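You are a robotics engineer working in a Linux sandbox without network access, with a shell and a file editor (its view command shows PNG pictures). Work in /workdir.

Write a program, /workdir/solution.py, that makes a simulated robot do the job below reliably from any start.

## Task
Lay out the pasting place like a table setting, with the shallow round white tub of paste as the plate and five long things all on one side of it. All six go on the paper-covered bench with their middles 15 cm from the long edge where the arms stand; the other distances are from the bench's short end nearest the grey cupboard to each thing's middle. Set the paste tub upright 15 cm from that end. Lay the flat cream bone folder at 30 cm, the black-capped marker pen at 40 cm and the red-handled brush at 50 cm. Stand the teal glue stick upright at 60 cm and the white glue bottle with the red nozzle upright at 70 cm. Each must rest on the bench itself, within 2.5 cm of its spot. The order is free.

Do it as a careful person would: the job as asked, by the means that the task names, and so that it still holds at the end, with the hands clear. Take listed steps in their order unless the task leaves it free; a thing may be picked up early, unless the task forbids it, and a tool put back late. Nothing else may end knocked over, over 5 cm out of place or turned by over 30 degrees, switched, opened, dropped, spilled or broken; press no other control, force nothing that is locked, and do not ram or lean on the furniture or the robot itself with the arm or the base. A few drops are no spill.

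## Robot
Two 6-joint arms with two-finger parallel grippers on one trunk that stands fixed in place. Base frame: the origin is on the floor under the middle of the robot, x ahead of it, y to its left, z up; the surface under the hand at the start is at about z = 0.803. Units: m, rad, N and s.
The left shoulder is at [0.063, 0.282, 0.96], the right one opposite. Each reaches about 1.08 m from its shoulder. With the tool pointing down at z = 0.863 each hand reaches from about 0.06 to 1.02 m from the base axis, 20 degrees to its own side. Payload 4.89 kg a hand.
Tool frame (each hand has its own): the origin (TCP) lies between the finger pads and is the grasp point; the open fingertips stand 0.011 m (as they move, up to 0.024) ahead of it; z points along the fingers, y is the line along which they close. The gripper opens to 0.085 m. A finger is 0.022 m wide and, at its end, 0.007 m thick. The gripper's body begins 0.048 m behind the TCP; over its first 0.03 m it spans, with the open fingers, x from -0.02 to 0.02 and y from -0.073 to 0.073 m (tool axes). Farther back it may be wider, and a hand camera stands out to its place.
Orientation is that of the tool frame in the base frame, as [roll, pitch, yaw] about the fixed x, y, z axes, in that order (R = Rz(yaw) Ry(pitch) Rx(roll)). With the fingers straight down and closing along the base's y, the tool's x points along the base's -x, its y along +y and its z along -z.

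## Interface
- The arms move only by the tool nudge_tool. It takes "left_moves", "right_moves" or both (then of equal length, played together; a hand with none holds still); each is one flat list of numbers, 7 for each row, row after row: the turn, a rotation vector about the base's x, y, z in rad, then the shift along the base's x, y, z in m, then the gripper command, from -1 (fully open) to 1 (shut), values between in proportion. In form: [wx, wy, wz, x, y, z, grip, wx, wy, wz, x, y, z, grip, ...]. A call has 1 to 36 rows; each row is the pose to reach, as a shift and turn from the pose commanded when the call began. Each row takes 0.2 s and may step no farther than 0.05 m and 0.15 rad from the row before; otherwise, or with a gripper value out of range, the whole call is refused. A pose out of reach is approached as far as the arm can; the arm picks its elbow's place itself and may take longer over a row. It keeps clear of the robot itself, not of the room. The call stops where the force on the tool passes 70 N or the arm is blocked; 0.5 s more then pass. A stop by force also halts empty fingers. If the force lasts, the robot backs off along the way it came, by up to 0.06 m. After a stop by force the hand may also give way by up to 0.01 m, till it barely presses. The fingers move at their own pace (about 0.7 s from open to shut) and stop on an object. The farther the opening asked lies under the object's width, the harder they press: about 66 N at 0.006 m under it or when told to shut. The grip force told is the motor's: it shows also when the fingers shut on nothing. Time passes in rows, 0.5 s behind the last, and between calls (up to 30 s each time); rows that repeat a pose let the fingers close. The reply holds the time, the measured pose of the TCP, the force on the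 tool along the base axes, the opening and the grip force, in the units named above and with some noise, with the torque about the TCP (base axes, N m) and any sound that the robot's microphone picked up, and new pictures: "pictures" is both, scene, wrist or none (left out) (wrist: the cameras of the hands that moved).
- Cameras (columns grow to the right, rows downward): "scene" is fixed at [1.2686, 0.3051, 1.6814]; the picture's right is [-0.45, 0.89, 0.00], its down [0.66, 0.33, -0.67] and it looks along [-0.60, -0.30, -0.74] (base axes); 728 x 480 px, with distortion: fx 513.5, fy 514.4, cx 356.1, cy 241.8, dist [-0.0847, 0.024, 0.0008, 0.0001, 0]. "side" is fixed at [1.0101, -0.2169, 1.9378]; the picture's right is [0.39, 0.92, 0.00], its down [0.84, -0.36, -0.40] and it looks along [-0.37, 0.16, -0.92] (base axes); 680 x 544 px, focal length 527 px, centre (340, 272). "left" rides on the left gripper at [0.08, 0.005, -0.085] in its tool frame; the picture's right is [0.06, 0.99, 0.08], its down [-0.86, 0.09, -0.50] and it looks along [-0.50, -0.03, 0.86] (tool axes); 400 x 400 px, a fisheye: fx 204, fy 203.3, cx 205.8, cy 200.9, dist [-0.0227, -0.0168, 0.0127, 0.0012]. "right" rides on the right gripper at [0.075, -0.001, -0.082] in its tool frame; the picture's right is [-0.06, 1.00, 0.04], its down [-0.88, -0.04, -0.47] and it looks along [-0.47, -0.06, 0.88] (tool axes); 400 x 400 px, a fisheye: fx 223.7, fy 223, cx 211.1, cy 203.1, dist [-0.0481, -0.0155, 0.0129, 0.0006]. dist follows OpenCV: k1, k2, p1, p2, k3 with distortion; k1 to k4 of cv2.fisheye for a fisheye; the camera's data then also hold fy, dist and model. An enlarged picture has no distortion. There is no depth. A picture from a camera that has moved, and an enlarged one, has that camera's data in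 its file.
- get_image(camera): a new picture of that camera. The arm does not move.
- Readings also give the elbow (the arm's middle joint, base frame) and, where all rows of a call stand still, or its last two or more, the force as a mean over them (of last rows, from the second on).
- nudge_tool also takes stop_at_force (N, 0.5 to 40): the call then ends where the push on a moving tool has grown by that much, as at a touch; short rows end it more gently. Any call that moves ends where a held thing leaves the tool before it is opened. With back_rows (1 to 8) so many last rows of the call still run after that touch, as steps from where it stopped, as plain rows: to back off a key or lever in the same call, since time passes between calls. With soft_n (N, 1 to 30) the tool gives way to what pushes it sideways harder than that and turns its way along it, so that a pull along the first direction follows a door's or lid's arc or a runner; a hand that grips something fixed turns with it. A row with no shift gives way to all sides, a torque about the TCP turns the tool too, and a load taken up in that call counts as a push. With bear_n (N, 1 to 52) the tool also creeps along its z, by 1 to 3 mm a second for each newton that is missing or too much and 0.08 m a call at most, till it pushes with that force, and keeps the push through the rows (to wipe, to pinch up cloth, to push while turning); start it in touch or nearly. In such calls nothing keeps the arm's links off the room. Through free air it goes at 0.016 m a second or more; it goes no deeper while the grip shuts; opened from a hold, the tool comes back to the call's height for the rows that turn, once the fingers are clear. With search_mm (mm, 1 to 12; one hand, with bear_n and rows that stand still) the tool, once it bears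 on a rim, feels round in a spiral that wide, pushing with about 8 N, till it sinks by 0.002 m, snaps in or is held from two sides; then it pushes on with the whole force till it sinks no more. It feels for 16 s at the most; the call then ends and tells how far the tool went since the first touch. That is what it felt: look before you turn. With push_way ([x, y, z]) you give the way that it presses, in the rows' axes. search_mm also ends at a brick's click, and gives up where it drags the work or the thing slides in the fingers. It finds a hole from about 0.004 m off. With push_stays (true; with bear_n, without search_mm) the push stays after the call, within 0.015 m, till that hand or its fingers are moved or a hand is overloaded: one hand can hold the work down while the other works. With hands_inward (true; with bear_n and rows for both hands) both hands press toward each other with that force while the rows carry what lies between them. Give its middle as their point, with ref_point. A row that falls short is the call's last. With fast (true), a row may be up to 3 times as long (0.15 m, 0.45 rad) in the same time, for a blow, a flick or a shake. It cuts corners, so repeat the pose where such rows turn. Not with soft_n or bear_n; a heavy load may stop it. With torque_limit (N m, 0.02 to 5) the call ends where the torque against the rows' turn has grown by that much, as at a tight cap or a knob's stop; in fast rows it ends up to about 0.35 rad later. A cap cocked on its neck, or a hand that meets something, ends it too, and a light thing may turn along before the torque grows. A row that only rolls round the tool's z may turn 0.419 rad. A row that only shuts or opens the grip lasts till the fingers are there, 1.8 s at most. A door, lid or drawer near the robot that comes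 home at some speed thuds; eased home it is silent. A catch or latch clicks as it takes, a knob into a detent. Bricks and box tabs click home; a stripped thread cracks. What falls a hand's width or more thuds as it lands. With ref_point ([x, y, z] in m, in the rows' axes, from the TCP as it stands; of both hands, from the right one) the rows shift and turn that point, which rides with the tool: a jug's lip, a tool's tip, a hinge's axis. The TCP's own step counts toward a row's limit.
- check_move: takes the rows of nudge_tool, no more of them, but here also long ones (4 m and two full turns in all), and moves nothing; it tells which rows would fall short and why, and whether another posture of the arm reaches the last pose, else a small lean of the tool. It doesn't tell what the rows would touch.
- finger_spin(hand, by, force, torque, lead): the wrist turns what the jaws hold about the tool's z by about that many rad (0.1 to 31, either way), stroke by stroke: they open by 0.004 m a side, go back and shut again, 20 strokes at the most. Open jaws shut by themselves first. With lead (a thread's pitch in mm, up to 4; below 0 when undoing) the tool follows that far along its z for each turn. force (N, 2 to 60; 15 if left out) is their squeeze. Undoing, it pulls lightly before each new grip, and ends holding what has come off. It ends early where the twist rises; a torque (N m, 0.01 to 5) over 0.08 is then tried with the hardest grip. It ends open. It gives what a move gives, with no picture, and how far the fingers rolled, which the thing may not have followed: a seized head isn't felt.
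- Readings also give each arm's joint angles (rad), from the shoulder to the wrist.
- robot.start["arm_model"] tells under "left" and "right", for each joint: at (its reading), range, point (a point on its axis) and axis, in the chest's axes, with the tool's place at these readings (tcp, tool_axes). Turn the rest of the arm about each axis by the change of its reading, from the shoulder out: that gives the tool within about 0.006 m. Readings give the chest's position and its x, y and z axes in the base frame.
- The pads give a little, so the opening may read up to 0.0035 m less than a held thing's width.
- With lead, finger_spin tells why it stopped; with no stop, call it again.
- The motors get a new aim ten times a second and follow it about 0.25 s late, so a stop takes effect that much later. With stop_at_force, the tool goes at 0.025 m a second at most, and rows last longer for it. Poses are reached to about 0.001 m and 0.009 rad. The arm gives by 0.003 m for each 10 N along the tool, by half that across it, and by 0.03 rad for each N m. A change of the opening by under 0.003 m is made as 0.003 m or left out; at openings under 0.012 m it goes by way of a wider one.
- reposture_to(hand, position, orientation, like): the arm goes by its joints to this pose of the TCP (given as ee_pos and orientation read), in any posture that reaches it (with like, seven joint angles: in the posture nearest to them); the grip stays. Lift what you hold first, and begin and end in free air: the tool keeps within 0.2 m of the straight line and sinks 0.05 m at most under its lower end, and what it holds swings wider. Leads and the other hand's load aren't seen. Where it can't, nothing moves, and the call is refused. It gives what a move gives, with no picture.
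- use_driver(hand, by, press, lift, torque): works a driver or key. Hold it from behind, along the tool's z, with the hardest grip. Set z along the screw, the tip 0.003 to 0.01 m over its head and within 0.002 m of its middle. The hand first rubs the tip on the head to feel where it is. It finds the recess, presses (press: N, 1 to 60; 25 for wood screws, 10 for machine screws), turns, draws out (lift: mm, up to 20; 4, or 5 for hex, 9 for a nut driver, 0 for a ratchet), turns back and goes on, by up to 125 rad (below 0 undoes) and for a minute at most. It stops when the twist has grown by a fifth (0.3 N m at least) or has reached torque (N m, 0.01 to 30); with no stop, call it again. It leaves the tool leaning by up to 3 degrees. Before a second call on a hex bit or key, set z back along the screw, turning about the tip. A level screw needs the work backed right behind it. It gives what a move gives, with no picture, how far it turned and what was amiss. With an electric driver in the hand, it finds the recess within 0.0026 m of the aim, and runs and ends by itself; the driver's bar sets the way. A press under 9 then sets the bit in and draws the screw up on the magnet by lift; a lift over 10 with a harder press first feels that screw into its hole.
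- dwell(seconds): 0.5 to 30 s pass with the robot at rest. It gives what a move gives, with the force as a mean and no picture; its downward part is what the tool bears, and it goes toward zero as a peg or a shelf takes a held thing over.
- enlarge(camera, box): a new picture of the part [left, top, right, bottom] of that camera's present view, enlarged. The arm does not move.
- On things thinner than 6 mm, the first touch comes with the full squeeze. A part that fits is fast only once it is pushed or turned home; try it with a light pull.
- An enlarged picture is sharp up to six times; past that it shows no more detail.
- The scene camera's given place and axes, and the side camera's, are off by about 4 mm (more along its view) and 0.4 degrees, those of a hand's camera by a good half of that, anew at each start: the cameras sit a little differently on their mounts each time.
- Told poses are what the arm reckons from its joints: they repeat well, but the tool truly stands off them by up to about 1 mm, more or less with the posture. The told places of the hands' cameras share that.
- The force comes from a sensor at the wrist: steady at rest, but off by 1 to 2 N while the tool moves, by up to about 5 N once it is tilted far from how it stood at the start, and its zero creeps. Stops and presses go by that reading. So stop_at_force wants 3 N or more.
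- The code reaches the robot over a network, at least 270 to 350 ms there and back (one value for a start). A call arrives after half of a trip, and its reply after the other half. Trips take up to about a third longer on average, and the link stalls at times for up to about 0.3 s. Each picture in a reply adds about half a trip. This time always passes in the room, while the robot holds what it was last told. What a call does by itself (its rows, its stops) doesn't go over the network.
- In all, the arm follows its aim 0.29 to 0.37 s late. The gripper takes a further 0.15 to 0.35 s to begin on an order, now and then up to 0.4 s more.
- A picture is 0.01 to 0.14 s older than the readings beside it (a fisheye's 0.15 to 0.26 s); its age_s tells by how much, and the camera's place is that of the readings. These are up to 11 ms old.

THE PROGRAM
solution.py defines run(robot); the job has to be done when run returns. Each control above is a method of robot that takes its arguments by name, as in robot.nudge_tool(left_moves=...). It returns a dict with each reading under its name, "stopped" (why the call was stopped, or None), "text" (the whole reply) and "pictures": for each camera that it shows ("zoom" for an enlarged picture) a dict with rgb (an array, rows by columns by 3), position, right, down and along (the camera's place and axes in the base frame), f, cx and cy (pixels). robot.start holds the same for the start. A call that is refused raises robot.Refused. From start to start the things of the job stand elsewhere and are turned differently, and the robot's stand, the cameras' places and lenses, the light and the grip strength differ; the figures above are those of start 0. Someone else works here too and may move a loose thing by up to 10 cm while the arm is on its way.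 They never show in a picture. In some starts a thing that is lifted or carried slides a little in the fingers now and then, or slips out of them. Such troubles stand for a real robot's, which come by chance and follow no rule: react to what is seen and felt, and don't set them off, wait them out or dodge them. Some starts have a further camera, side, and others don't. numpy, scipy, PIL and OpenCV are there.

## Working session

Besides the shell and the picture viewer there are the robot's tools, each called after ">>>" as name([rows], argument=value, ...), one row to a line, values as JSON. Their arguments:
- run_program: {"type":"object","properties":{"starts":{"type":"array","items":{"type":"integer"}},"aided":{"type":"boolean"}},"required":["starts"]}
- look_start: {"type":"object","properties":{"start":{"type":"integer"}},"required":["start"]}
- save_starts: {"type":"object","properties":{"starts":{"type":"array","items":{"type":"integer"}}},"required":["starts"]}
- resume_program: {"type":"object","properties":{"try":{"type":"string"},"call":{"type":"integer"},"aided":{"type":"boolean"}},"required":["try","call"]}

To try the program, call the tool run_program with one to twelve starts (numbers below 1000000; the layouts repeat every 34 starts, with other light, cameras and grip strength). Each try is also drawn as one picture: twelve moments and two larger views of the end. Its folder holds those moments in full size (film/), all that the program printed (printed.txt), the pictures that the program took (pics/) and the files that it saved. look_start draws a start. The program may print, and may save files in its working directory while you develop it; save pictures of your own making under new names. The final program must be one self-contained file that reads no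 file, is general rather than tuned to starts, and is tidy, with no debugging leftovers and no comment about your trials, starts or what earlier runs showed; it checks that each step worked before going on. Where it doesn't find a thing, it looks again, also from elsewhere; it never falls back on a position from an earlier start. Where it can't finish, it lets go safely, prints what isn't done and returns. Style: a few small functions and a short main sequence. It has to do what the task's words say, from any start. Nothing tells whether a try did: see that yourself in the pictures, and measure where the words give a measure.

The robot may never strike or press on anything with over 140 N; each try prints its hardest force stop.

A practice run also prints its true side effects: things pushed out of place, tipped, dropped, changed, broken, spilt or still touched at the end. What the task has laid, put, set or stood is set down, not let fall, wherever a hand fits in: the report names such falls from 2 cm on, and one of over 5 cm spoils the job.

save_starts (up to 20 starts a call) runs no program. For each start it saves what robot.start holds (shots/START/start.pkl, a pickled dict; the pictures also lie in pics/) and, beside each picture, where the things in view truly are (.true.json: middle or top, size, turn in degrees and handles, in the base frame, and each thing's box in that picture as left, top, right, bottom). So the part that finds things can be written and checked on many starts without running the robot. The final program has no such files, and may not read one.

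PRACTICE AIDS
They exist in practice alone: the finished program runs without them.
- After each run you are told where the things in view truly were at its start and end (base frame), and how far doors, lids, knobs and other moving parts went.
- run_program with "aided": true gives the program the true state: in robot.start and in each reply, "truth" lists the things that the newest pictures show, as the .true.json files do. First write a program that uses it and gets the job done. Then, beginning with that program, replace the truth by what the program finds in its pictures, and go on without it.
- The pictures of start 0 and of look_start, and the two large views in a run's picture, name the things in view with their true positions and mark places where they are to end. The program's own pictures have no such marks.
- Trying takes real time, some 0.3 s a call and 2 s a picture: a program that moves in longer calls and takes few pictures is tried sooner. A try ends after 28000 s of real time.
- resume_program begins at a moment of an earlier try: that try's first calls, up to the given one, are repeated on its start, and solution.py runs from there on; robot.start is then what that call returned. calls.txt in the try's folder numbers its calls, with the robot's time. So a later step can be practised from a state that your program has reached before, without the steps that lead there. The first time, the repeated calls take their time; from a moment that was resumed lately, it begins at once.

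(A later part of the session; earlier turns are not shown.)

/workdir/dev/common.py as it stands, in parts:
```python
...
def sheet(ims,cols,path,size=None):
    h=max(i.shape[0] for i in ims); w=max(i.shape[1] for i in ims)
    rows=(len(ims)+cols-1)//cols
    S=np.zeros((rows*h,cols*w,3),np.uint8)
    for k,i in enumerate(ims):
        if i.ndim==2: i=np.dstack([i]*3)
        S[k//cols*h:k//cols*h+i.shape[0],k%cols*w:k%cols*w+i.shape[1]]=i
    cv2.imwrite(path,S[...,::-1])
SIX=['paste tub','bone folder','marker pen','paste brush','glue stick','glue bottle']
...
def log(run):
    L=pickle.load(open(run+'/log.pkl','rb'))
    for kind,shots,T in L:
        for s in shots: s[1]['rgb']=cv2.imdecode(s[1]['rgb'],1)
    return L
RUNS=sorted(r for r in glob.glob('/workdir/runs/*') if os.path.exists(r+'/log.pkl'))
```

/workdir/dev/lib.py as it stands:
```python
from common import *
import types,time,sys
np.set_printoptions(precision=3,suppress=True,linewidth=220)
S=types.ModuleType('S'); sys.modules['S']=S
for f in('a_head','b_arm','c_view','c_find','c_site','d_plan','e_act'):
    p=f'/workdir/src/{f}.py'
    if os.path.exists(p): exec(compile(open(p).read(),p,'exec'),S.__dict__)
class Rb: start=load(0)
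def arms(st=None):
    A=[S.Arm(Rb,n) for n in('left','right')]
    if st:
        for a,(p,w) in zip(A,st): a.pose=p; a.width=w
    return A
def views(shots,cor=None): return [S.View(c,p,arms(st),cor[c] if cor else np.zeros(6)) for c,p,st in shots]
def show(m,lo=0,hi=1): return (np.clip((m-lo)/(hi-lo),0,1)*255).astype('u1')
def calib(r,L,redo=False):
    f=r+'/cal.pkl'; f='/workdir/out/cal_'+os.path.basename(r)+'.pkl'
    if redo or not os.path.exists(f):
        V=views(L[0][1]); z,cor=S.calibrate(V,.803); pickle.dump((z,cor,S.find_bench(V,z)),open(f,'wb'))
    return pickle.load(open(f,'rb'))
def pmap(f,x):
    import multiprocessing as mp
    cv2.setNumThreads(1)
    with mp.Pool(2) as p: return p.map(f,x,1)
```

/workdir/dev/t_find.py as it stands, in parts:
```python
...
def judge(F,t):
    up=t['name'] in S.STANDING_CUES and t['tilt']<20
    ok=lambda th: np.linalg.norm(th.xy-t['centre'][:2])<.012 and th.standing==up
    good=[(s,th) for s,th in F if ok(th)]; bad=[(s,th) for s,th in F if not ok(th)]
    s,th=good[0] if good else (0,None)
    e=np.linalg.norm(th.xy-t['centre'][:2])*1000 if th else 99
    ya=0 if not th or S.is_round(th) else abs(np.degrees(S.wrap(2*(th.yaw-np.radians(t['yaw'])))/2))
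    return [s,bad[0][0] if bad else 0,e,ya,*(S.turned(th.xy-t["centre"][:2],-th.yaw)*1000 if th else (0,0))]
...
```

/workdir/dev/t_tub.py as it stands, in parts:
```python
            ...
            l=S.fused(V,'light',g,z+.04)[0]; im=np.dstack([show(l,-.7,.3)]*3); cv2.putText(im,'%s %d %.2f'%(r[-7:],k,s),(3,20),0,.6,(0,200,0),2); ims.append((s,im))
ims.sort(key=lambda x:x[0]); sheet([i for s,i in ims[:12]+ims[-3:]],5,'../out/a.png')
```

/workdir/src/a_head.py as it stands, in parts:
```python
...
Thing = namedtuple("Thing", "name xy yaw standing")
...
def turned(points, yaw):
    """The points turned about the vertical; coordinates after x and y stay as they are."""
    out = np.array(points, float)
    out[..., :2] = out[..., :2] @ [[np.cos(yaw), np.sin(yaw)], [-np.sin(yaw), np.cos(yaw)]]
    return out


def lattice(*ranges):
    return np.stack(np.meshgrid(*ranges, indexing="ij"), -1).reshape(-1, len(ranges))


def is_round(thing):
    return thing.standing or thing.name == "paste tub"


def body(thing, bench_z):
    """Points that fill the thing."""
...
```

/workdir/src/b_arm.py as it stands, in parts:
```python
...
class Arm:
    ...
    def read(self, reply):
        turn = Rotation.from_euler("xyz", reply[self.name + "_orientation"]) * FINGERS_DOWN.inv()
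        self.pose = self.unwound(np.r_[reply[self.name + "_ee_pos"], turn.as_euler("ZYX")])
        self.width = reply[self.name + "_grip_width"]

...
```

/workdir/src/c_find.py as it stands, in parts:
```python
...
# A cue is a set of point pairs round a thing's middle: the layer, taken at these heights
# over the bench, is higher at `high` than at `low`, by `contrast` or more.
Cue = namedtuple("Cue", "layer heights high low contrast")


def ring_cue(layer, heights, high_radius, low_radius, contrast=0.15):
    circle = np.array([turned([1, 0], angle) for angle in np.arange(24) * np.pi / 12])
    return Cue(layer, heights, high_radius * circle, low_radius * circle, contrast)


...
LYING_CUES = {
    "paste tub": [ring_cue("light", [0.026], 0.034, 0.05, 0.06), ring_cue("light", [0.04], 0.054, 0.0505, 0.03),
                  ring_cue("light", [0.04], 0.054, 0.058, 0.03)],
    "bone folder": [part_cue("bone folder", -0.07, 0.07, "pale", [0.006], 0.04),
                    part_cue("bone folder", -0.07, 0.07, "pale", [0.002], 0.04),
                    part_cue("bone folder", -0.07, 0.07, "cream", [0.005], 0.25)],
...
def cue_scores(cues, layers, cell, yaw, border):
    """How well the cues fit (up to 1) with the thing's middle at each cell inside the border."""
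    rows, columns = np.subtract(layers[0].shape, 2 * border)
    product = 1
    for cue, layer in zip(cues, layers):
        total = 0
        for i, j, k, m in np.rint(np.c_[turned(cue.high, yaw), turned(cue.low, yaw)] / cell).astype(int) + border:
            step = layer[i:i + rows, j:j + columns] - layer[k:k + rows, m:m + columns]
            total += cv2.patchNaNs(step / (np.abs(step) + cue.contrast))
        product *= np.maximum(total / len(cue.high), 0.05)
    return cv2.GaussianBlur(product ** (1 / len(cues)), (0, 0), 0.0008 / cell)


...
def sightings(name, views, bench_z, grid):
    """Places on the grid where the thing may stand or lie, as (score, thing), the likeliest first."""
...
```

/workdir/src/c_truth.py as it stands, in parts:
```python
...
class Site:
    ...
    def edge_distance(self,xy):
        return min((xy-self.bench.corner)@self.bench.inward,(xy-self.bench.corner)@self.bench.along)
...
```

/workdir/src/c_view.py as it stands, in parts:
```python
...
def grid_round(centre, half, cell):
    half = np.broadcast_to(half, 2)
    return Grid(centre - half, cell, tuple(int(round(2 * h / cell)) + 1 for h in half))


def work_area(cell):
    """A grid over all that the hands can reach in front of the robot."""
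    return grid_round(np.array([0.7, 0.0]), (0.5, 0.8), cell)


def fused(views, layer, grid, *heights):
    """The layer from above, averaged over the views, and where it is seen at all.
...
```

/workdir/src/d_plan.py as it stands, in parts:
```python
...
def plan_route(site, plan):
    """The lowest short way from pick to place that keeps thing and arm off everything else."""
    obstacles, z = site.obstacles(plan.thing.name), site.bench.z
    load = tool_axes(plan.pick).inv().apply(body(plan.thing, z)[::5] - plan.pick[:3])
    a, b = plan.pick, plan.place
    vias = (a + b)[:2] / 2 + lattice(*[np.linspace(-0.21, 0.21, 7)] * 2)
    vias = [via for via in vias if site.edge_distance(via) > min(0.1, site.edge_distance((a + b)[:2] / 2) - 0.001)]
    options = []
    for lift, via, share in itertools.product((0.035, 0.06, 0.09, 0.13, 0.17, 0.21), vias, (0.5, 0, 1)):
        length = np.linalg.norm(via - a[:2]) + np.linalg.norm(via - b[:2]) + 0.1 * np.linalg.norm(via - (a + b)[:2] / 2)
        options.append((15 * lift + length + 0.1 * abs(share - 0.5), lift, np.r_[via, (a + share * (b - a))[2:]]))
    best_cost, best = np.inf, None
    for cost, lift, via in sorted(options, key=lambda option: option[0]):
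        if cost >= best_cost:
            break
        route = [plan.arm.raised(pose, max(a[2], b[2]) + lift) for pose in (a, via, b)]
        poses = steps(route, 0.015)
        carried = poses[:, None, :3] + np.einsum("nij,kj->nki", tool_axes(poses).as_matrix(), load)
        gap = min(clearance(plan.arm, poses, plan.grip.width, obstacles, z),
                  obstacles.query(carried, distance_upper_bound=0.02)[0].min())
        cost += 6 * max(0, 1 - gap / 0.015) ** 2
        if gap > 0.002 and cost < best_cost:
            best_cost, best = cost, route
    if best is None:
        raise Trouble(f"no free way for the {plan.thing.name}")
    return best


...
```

View /workdir/out/a.png

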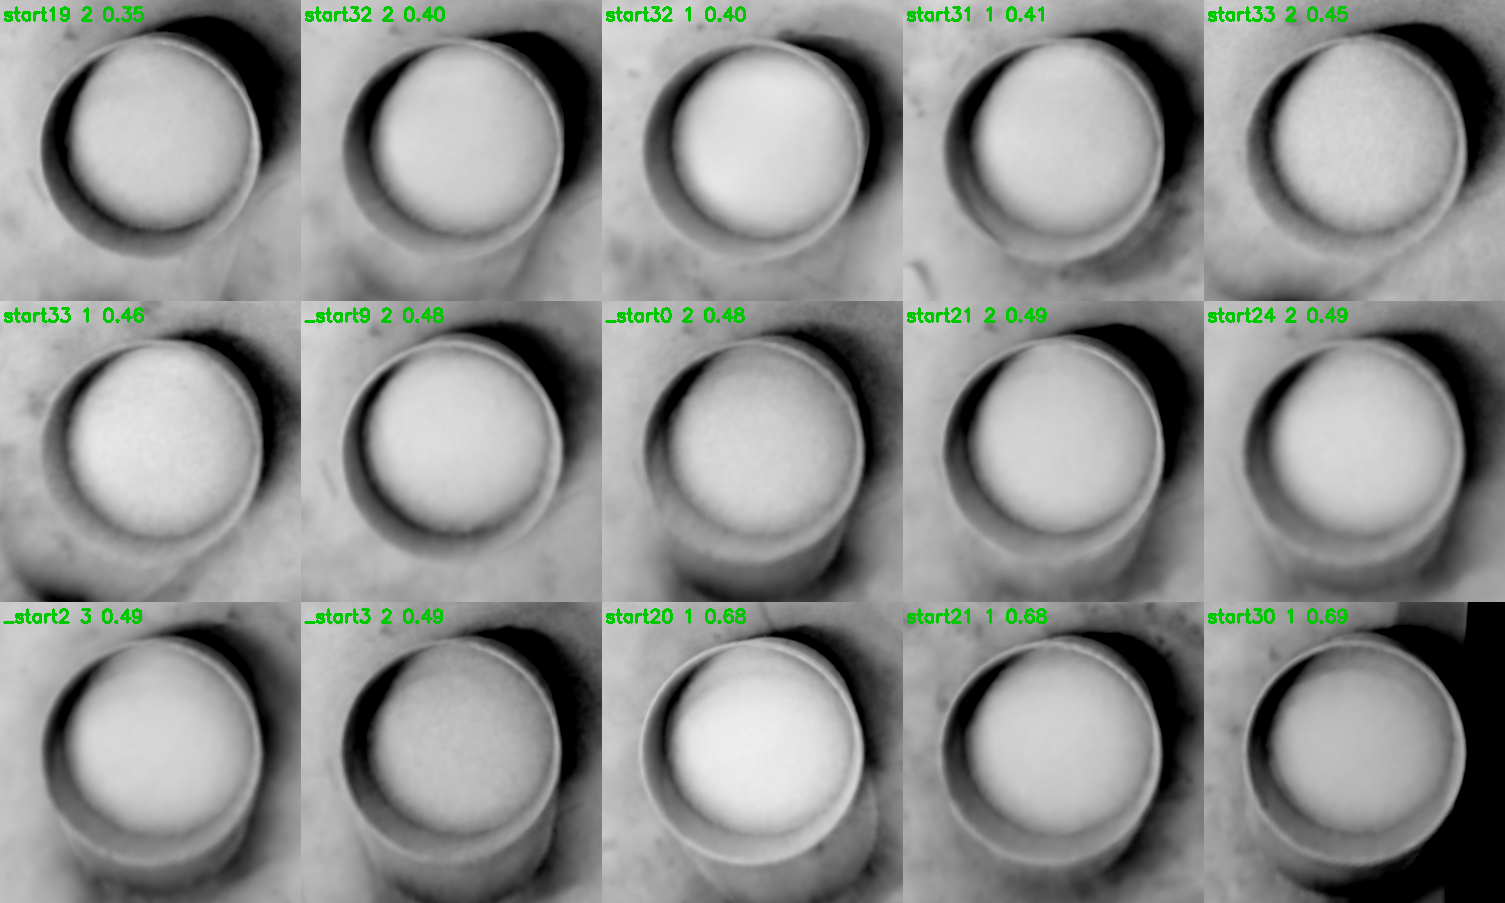

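```bash
cd /workdir/src; export OPENBLAS_NUM_THREADS=1
python - <<'E'
s=open('c_find.py').read()
s=s.replace('''# over the bench, is higher at `high` than at `low`, by `contrast` or more.
Cue = namedtuple("Cue", "layer heights high low contrast")


def ring_cue(layer, heights, high_radius, low_radius, contrast=0.15):
    circle = np.array([turned([1, 0], angle) for angle in np.arange(24) * np.pi / 12])
    return Cue(layer, heights, high_radius * circle, low_radius * circle, contrast)
''','''# over the bench, is higher at `high` than at `low` (or `either_way`), by `contrast` or more.
Cue = namedtuple("Cue", "layer heights high low contrast either_way", defaults=[False])


def ring_cue(layer, heights, high_radius, low_radius, contrast=0.15, either_way=False):
    circle = np.array([turned([1, 0], angle) for angle in np.arange(36) * np.pi / 18])
    return Cue(layer, heights, high_radius * circle, low_radius * circle, contrast, either_way)
''')
s=s.replace("total += cv2.patchNaNs(step / (np.abs(step) + cue.contrast))","total += cv2.patchNaNs((np.abs(step) if cue.either_way else step) / (np.abs(step) + cue.contrast))")
open('c_find.py','w').write(s)
E
cd ../dev; cat > t_var.py <<'E'
from lib import *
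exec(open('t_find.py').read().split('def f(r)')[0].split('\n',1)[1])
rc=S.ring_cue
VAR={'a':[rc("light", [0.026], 0.034, 0.05, 0.06), rc("light", [0.04], 0.0535, 0.057, 0.06,True)],
'b':[rc("light", [0.026], 0.034, 0.05, 0.06), rc("light", [0.04], 0.054, 0.0505, 0.03), rc("light", [0.04], 0.0535, 0.057, 0.06,True)],
'c':[rc("light", [0.026], 0.034, 0.05, 0.06), rc("light", [0.026], 0.04, 0.048, 0.04), rc("light", [0.04], 0.0535, 0.057, 0.06,True)],
'd':[rc("light", [0.026], 0.034, 0.05, 0.06), rc("light", [0.026], 0.03, 0.044, 0.02), rc("light", [0.04], 0.053, 0.0565, 0.06,True)],
'e':[rc("light", [0.026], 0.034, 0.05, 0.06), rc("light", [0.04], 0.054, 0.05, 0.02), rc("light", [0.04], 0.053, 0.0565, 0.04,True)],
}
def f(r):
    L=log(r); z,cor,b=calib(r,L); out=[]; n='paste tub'
    for k,(kind,shots,T) in enumerate(L):
        if kind=='survey' and k in(0,len(L)-1) or kind==n:
            V=views(shots,cor)
            for v in VAR:
                S.LYING_CUES[n]=VAR[v]
                if kind==n:
                    g=S.grid_round(np.array(T[kind]['centre'][:2])+.0301,.15,.0025)
                    out.append((v,'look',judge(S.sightings(n,[V[0],V[-1]],z,g),T[n]))); out.append((v,'wrist',judge(S.sightings(n,[V[-1]],z,g),T[n])))
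                else: out.append((v,'survey',judge(S.sightings(n,V,z,S.work_area(.0025)),T[n])))
    return out
R=sum(pmap(f,RUNS),[])
for v in VAR:
    for kind in('survey','look','wrist'):
        A=np.array([q[2] for q in R if q[:2]==(v,kind)])
        print(v,f"{kind:6} true min {A[:,0].min():.2f} med {np.median(A[:,0]):.2f} | false med {np.median(A[:,1]):.2f} max {A[:,1].max():.2f} | err {np.median(A[:,2]):.1f} {A[:,2].max():.1f} bias {A[:,4:6].mean(0).round(1)} sd {A[:,4:6].std(0).round(1)}")
E
time python t_var.py
```

```text
a survey true min 0.74 med 0.76 | false med 0.53 max 0.60 | err 2.0 2.9 bias [0.3 1.5] sd [1.2 0.6]
a look   true min 0.73 med 0.78 | false med 0.47 max 0.52 | err 1.7 2.6 bias [-0.2  1.1] sd [1.  0.5]
a wrist  true min 0.77 med 0.78 | false med 0.47 max 0.54 | err 1.1 2.4 bias [-0.8  0.8] sd [0.6 0.6]
b survey true min 0.64 med 0.70 | false med 0.40 max 0.45 | err 1.3 2.3 bias [-0.  -1.2] sd [0.7 0.6]
b look   true min 0.57 med 0.69 | false med 0.27 max 0.33 | err 1.3 2.5 bias [-0.7 -0.9] sd [0.5 0.6]
b wrist  true min 0.61 med 0.71 | false med 0.29 max 0.35 | err 1.0 2.0 bias [-0.7 -0.7] sd [0.4 0.6]
c survey true min 0.76 med 0.78 | false med 0.54 max 0.61 | err 1.8 2.7 bias [0.4 1.3] sd [1.2 0.7]
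c look   true min 0.76 med 0.80 | false med 0.49 max 0.53 | err 1.4 2.5 bias [0.2 0.7] sd [1.1 0.7]
c wrist  true min 0.78 med 0.79 | false med 0.47 max 0.56 | err 0.8 2.4 bias [-0.3  0.4] sd [0.6 0.6]
d survey true min 0.79 med 0.81 | false med 0.59 max 0.65 | err 1.6 3.0 bias [-0.   1.5] sd [1.  0.6]
d look   true min 0.78 med 0.82 | false med 0.53 max 0.58 | err 1.6 2.6 bias [-0.3  1.2] sd [0.8 0.6]
d wrist  true min 0.79 med 0.82 | false med 0.52 max 0.60 | err 1.3 3.1 bias [-1.   0.8] sd [0.7 0.5]
e survey true min 0.69 med 0.75 | false med 0.43 max 0.48 | err 1.3 2.3 bias [-0.2 -1. ] sd [0.8 0.6]
e look   true min 0.62 med 0.72 | false med 0.30 max 0.36 | err 1.3 2.5 bias [-0.9 -0.9] sd [0.4 0.6]
e wrist  true min 0.64 med 0.75 | false med 0.33 max 0.38 | err 1.0 2.1 bias [-0.8 -0.7] sd [0.5 0.5]
real	0m28.019s
user	0m51.416s
sys	0m0.447s
```

```bash
cd /workdir/src; export OPENBLAS_NUM_THREADS=1
python - <<'E'
s=open('c_find.py').read()
s=s.replace('''ring_cue("light", [0.04], 0.054, 0.0505, 0.03),
                  ring_cue("light", [0.04], 0.054, 0.058, 0.03)],''','''ring_cue("light", [0.04], 0.054, 0.05, 0.02),
                  ring_cue("light", [0.04], 0.053, 0.0565, 0.04, either_way=True)],''')
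s+='''

def find_clutter(views, bench, things):
    """Points inside all else that stands on the bench: what looks foreign from every side, from the bench up."""
    grid = work_area(0.004)
    places = grid.origin + grid.cell * lattice(*map(range, grid.shape))
    solid = edge_distance(bench, places) > 0.005
    for thing in things:
        solid &= np.isinf(cKDTree(body(thing, 0)[:, :2]).query(places, distance_upper_bound=0.01)[0])
    points = []
    for z in bench.z + np.arange(0.01, 0.2, 0.007):
        solid &= fused(views, "foreign", grid, z)[0].ravel() > 0.6
        points.append(np.c_[places[solid], np.full(solid.sum(), z)])
    return np.vstack(points)
'''
open('c_find.py','w').write(s.replace('\n\n\n\n\ndef','\n\n\ndef').replace('\n\n\n\ndef','\n\n\ndef')+'\n\n')
s=open('a_head.py').read()
s=s.replace('''def is_round(thing):''','''def edge_distance(bench, xy):
    """How far inside the bench's long edge and its end these places lie."""
    return np.minimum((xy - bench.corner) @ bench.inward, (xy - bench.corner) @ bench.along)


def is_round(thing):''')
open('a_head.py','w').write(s)
s=open('d_plan.py').read()
s=s.replace("site.edge_distance(via) > min(0.1, site.edge_distance((a + b)[:2] / 2) - 0.001)","edge_distance(site.bench, via) > min(0.1, edge_distance(site.bench, (a + b)[:2] / 2) - 0.001)")
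open('d_plan.py','w').write(s)
E
cd ../dev; cat > t_clut.py <<'E'
from lib import *
def f(r):
    L=log(r); z,cor,b=calib(r,L); kind,shots,T=L[K]; V=views(shots,cor)
    things=[S.Thing(n,np.array(T[n]['centre'][:2]),np.radians(T[n]['yaw']),n in S.STANDING_CUES and T[n]['tilt']<20) for n in SIX]
    t=time.time(); P=S.find_clutter(V,b,things); print(r,len(P),time.time()-t)
    g=S.grid_round(np.array([.8,.05]),(.42,.55),.0015); im=np.dstack([show(S.fused(V,'light',g,z+.01)[0],-1.5,.3)]*3)
    C=cv2.applyColorMap(np.arange(256,dtype='u1')[None],cv2.COLORMAP_JET)[0][:,::-1]
    for p in P:
        i,j=(p[:2]-g.origin)/g.cell; cv2.circle(im,(int(j),int(i)),1,tuple(int(c) for c in C[min(255,int((p[2]-z)/.15*255))]),-1)
    cv2.putText(im,r[-8:],(3,20),0,.6,(0,200,0),2); return im
K=int(sys.argv[1]); sheet(pmap(f,[[r for r in RUNS if r.endswith('start'+s)][-1] for s in sys.argv[2:]]),2,'../out/a.png')
E
python t_clut.py 0 0 24 19 21; cat ../runs/007_start{0,19,2}/trace.txt | cut -c1-220
```

```text
/workdir/runs/007_start24 86462 0.541672945022583
/workdir/runs/007_start19 86114 0.5674614906311035
PLAN paste tub left cost 0.75 grip (0, 0.0535, 0.036) open 0.023 [ 0.783  0.433  0.857  0.262  0.    -0.15 ] [ 0.209  0.    -0.15 ] cpu 0.9
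  lift 0.035 via [ 0. -0.] cpu 0.0 pick dz -0.0004 w 0.0051 set dz -0.0002 w 0.0051
PLAN glue bottle right cost 0.66 grip (0, 0, 0.141) open 0.058 [ 0.608 -0.153  0.959 -0.     0.     0.   ] [0.209 0.    0.   ] cpu 0.9
  lift 0.035 via [ 0. -0.] cpu 0.0 pick dz 0.0004 w 0.0277 set dz 0.0005 w 0.0277
PLAN glue stick left cost 0.88 grip (0, 0, 0.07) open 0.054 [0.787 0.093 0.882 0.    0.    0.   ] [-0.576  0.     0.   ] cpu 0.2
  lift 0.035 via [ 0. -0.] cpu 0.0 pick dz 0.0001 w 0.0250 set dz 0.0002 w 0.0250
PLAN bone folder left cost 2.11 grip (0, 0, 0.003) open 0.051 [ 0.63   0.075  0.829 -0.052  0.     0.   ] [-0.052  0.     0.   ] cpu 0.0
  lift 0.035 via [ 0. -0.] cpu 0.0 pick dz -0.0010 w 0.0211 set dz -0.0008 w 0.0211
PLAN marker pen left cost 2.10 grip (0, 0, 0.009) open 0.047 [0.727 0.005 0.829 1.257 0.    0.   ] [-0.052  0.     0.   ] cpu 0.1
  lift 0.035 via [ 0. -0.] cpu 0.0 pick dz -0.0009 w 0.0168 set dz -0.0010 w 0.0168
PLAN paste brush left cost 0.84 grip (-0.033, 0, 0.008) open 0.052 [ 0.827  0.141  0.829 -0.122  0.     0.   ] [-0.052  0.     0.   ] cpu 0.0
  lift 0.035 via [ 0. -0.] cpu 0.0 pick dz -0.0013 w 0.0261 set dz -0.0012 w 0.0261
All six things are in place.
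PLAN paste tub left cost 0.80 grip (0, 0.0535, 0.036) open 0.023 [ 0.824  0.417  0.848  0.262  0.    -0.15 ] [ 0.314  0.    -0.15 ] cpu 0.8
  lift 0.035 via [0. 0.] cpu 0.0 pick dz -0.0000 w 0.0043 set dz 0.0003 w 0.0040
PLAN paste brush left cost 0.78 grip (-0.033, 0, 0.008) open 0.052 [0.782 0.23  0.82  0.052 0.    0.   ] [0.052 0.    0.   ] cpu 0.8
  lift 0.035 via [ 0. -0.] cpu 0.0 pick dz -0.0012 w 0.0256 set dz -0.0013 w 0.0256
PLAN bone folder left cost 0.92 grip (0, 0, 0.003) open 0.051 [ 0.898  0.152  0.82  -0.105  0.     0.   ] [0.052 0.    0.   ] cpu 0.9
  lift 0.035 via [ 0. -0.] cpu 0.0 Trouble: the bone folder is not in the fingers (opening 0.0000)
  DIFF survey bone folder [-0.007  0.054] 170.0 0
PLAN bone folder left cost 0.90 grip (0, 0, 0.003) open 0.051 [ 0.891  0.206  0.82  -0.175  0.     0.   ] [0.052 0.    0.   ] cpu 0.9
  lift 0.035 via [ 0. -0.] cpu 0.0 pick dz -0.0008 w 0.0212 set dz -0.0009 w 0.0212
PLAN marker pen right cost 1.22 grip (0, 0, 0.009) open 0.047 [ 0.819 -0.047  0.82  -1.396  0.     0.   ] [0.052 0.    0.   ] cpu 0.6
  lift 0.035 via [ 0. -0.] cpu 0.0 pick dz -0.0014 w 0.0169 set dz -0.0013 w 0.0169
PLAN glue bottle right cost 0.66 grip (0, 0, 0.141) open 0.058 [ 0.678 -0.345  0.95  -0.     0.     0.   ] [0.052 0.    0.   ] cpu 0.4
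  lift 0.035 via [0. 0.] cpu 0.0 pick dz 0.0004 w 0.0295 set dz 0.0005 w 0.0295
PLAN glue stick right cost 1.60 grip (0, 0, 0.07) open 0.054 [ 0.994 -0.225  0.872 -0.    -0.35   0.   ] [-0.209 -0.35   0.   ] cpu 0.1
  lift 0.035 via [0.191 0.063] cpu 0.4 pick dz 0.0002 w 0.0248 set dz 0.0004 w 0.0248
All six things are in place.
PLAN paste tub left cost 0.63 grip (0, 0.0535, 0.036) open 0.023 [ 0.615  0.242  0.845  0.     0.    -0.15 ] [ 0.017  0.    -0.15 ] cpu 1.3
  lift 0.035 via [ 0. -0.] cpu 0.0 Trouble: the paste tub is not in the fingers (opening 0.0000)
  DIFF survey paste tub [-0.074  0.057] 135.0 0
PLAN paste tub left cost 0.54 grip (0, 0.0535, 0.036) open 0.023 [ 0.526  0.297  0.845  0.262  0.    -0.15 ] [ 0.279  0.    -0.15 ] cpu 1.4
  lift 0.035 via [0. 0.] cpu 0.0 pick dz 0.0001 w 0.0053 set dz 0.0001 w 0.0053
PLAN bone folder left cost 0.95 grip (0, 0, 0.003) open 0.051 [ 0.812 -0.008  0.817  0.14   0.     0.   ] [0.017 0.    0.   ] cpu 1.0
  lift 0.035 via [ 0. -0.] cpu 0.0 pick dz -0.0010 w 0.0212 set dz -0.0012 w 0.0212
PLAN marker pen right cost 1.04 grip (0, 0, 0.009) open 0.047 [ 0.679 -0.052  0.817  1.501  0.     0.   ] [0.017 0.    0.   ] cpu 0.4
  lift 0.035 via [ 0. -0.] cpu 0.0 pick dz -0.0011 w 0.0164 set dz -0.0008 w 0.0164
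PLAN paste brush left cost 0.87 grip (-0.033, 0, 0.008) open 0.052 [ 0.801  0.059  0.817 -0.262  0.     0.   ] [0.017 0.    0.   ] cpu 0.2
  lift 0.035 via [ 0. -0.] cpu 0.0 pick dz -0.0013 w 0.0260 set dz -0.0012 w 0.0260
PLAN glue stick right cost 0.66 grip (0, 0, 0.07) open 0.054 [ 0.606 -0.155  0.87   0.     0.     0.   ] [0.017 0.    0.   ] cpu 0.1
  lift 0.035 via [ 0. -0.] cpu 0.0 pick dz -0.0004 w 0.0248 set dz 0.0025 w 0.0248
PLAN glue bottle right cost 0.41 grip (0, 0, 0.141) open 0.058 [ 0.432 -0.322  0.947  0.     0.     0.   ] [0.017 0.    0.   ] cpu 0.0
  lift 0.035 via [0. 0.] cpu 0.0 pick dz 0.0010 w 0.0292 Trouble: the right hand did not arrive (stopped in row 10 (right hand): the held thing left the tool; the commanded pose is now the measured one)
  DIFF survey glue bottle [0.074 0.074] -99.0 0
PLAN glue bottle right cost 0.50 grip (0, 0, 0.141) open 0.058 [ 0.506 -0.248  0.947  0.     0.     0.   ] [0.017 0.    0.   ] cpu 0.0
  lift 0.035 via [ 0. -0.] cpu 0.0 pick dz 0.0005 w 0.0292 set dz 0.0005 w 0.0292
All six things are in place.
```

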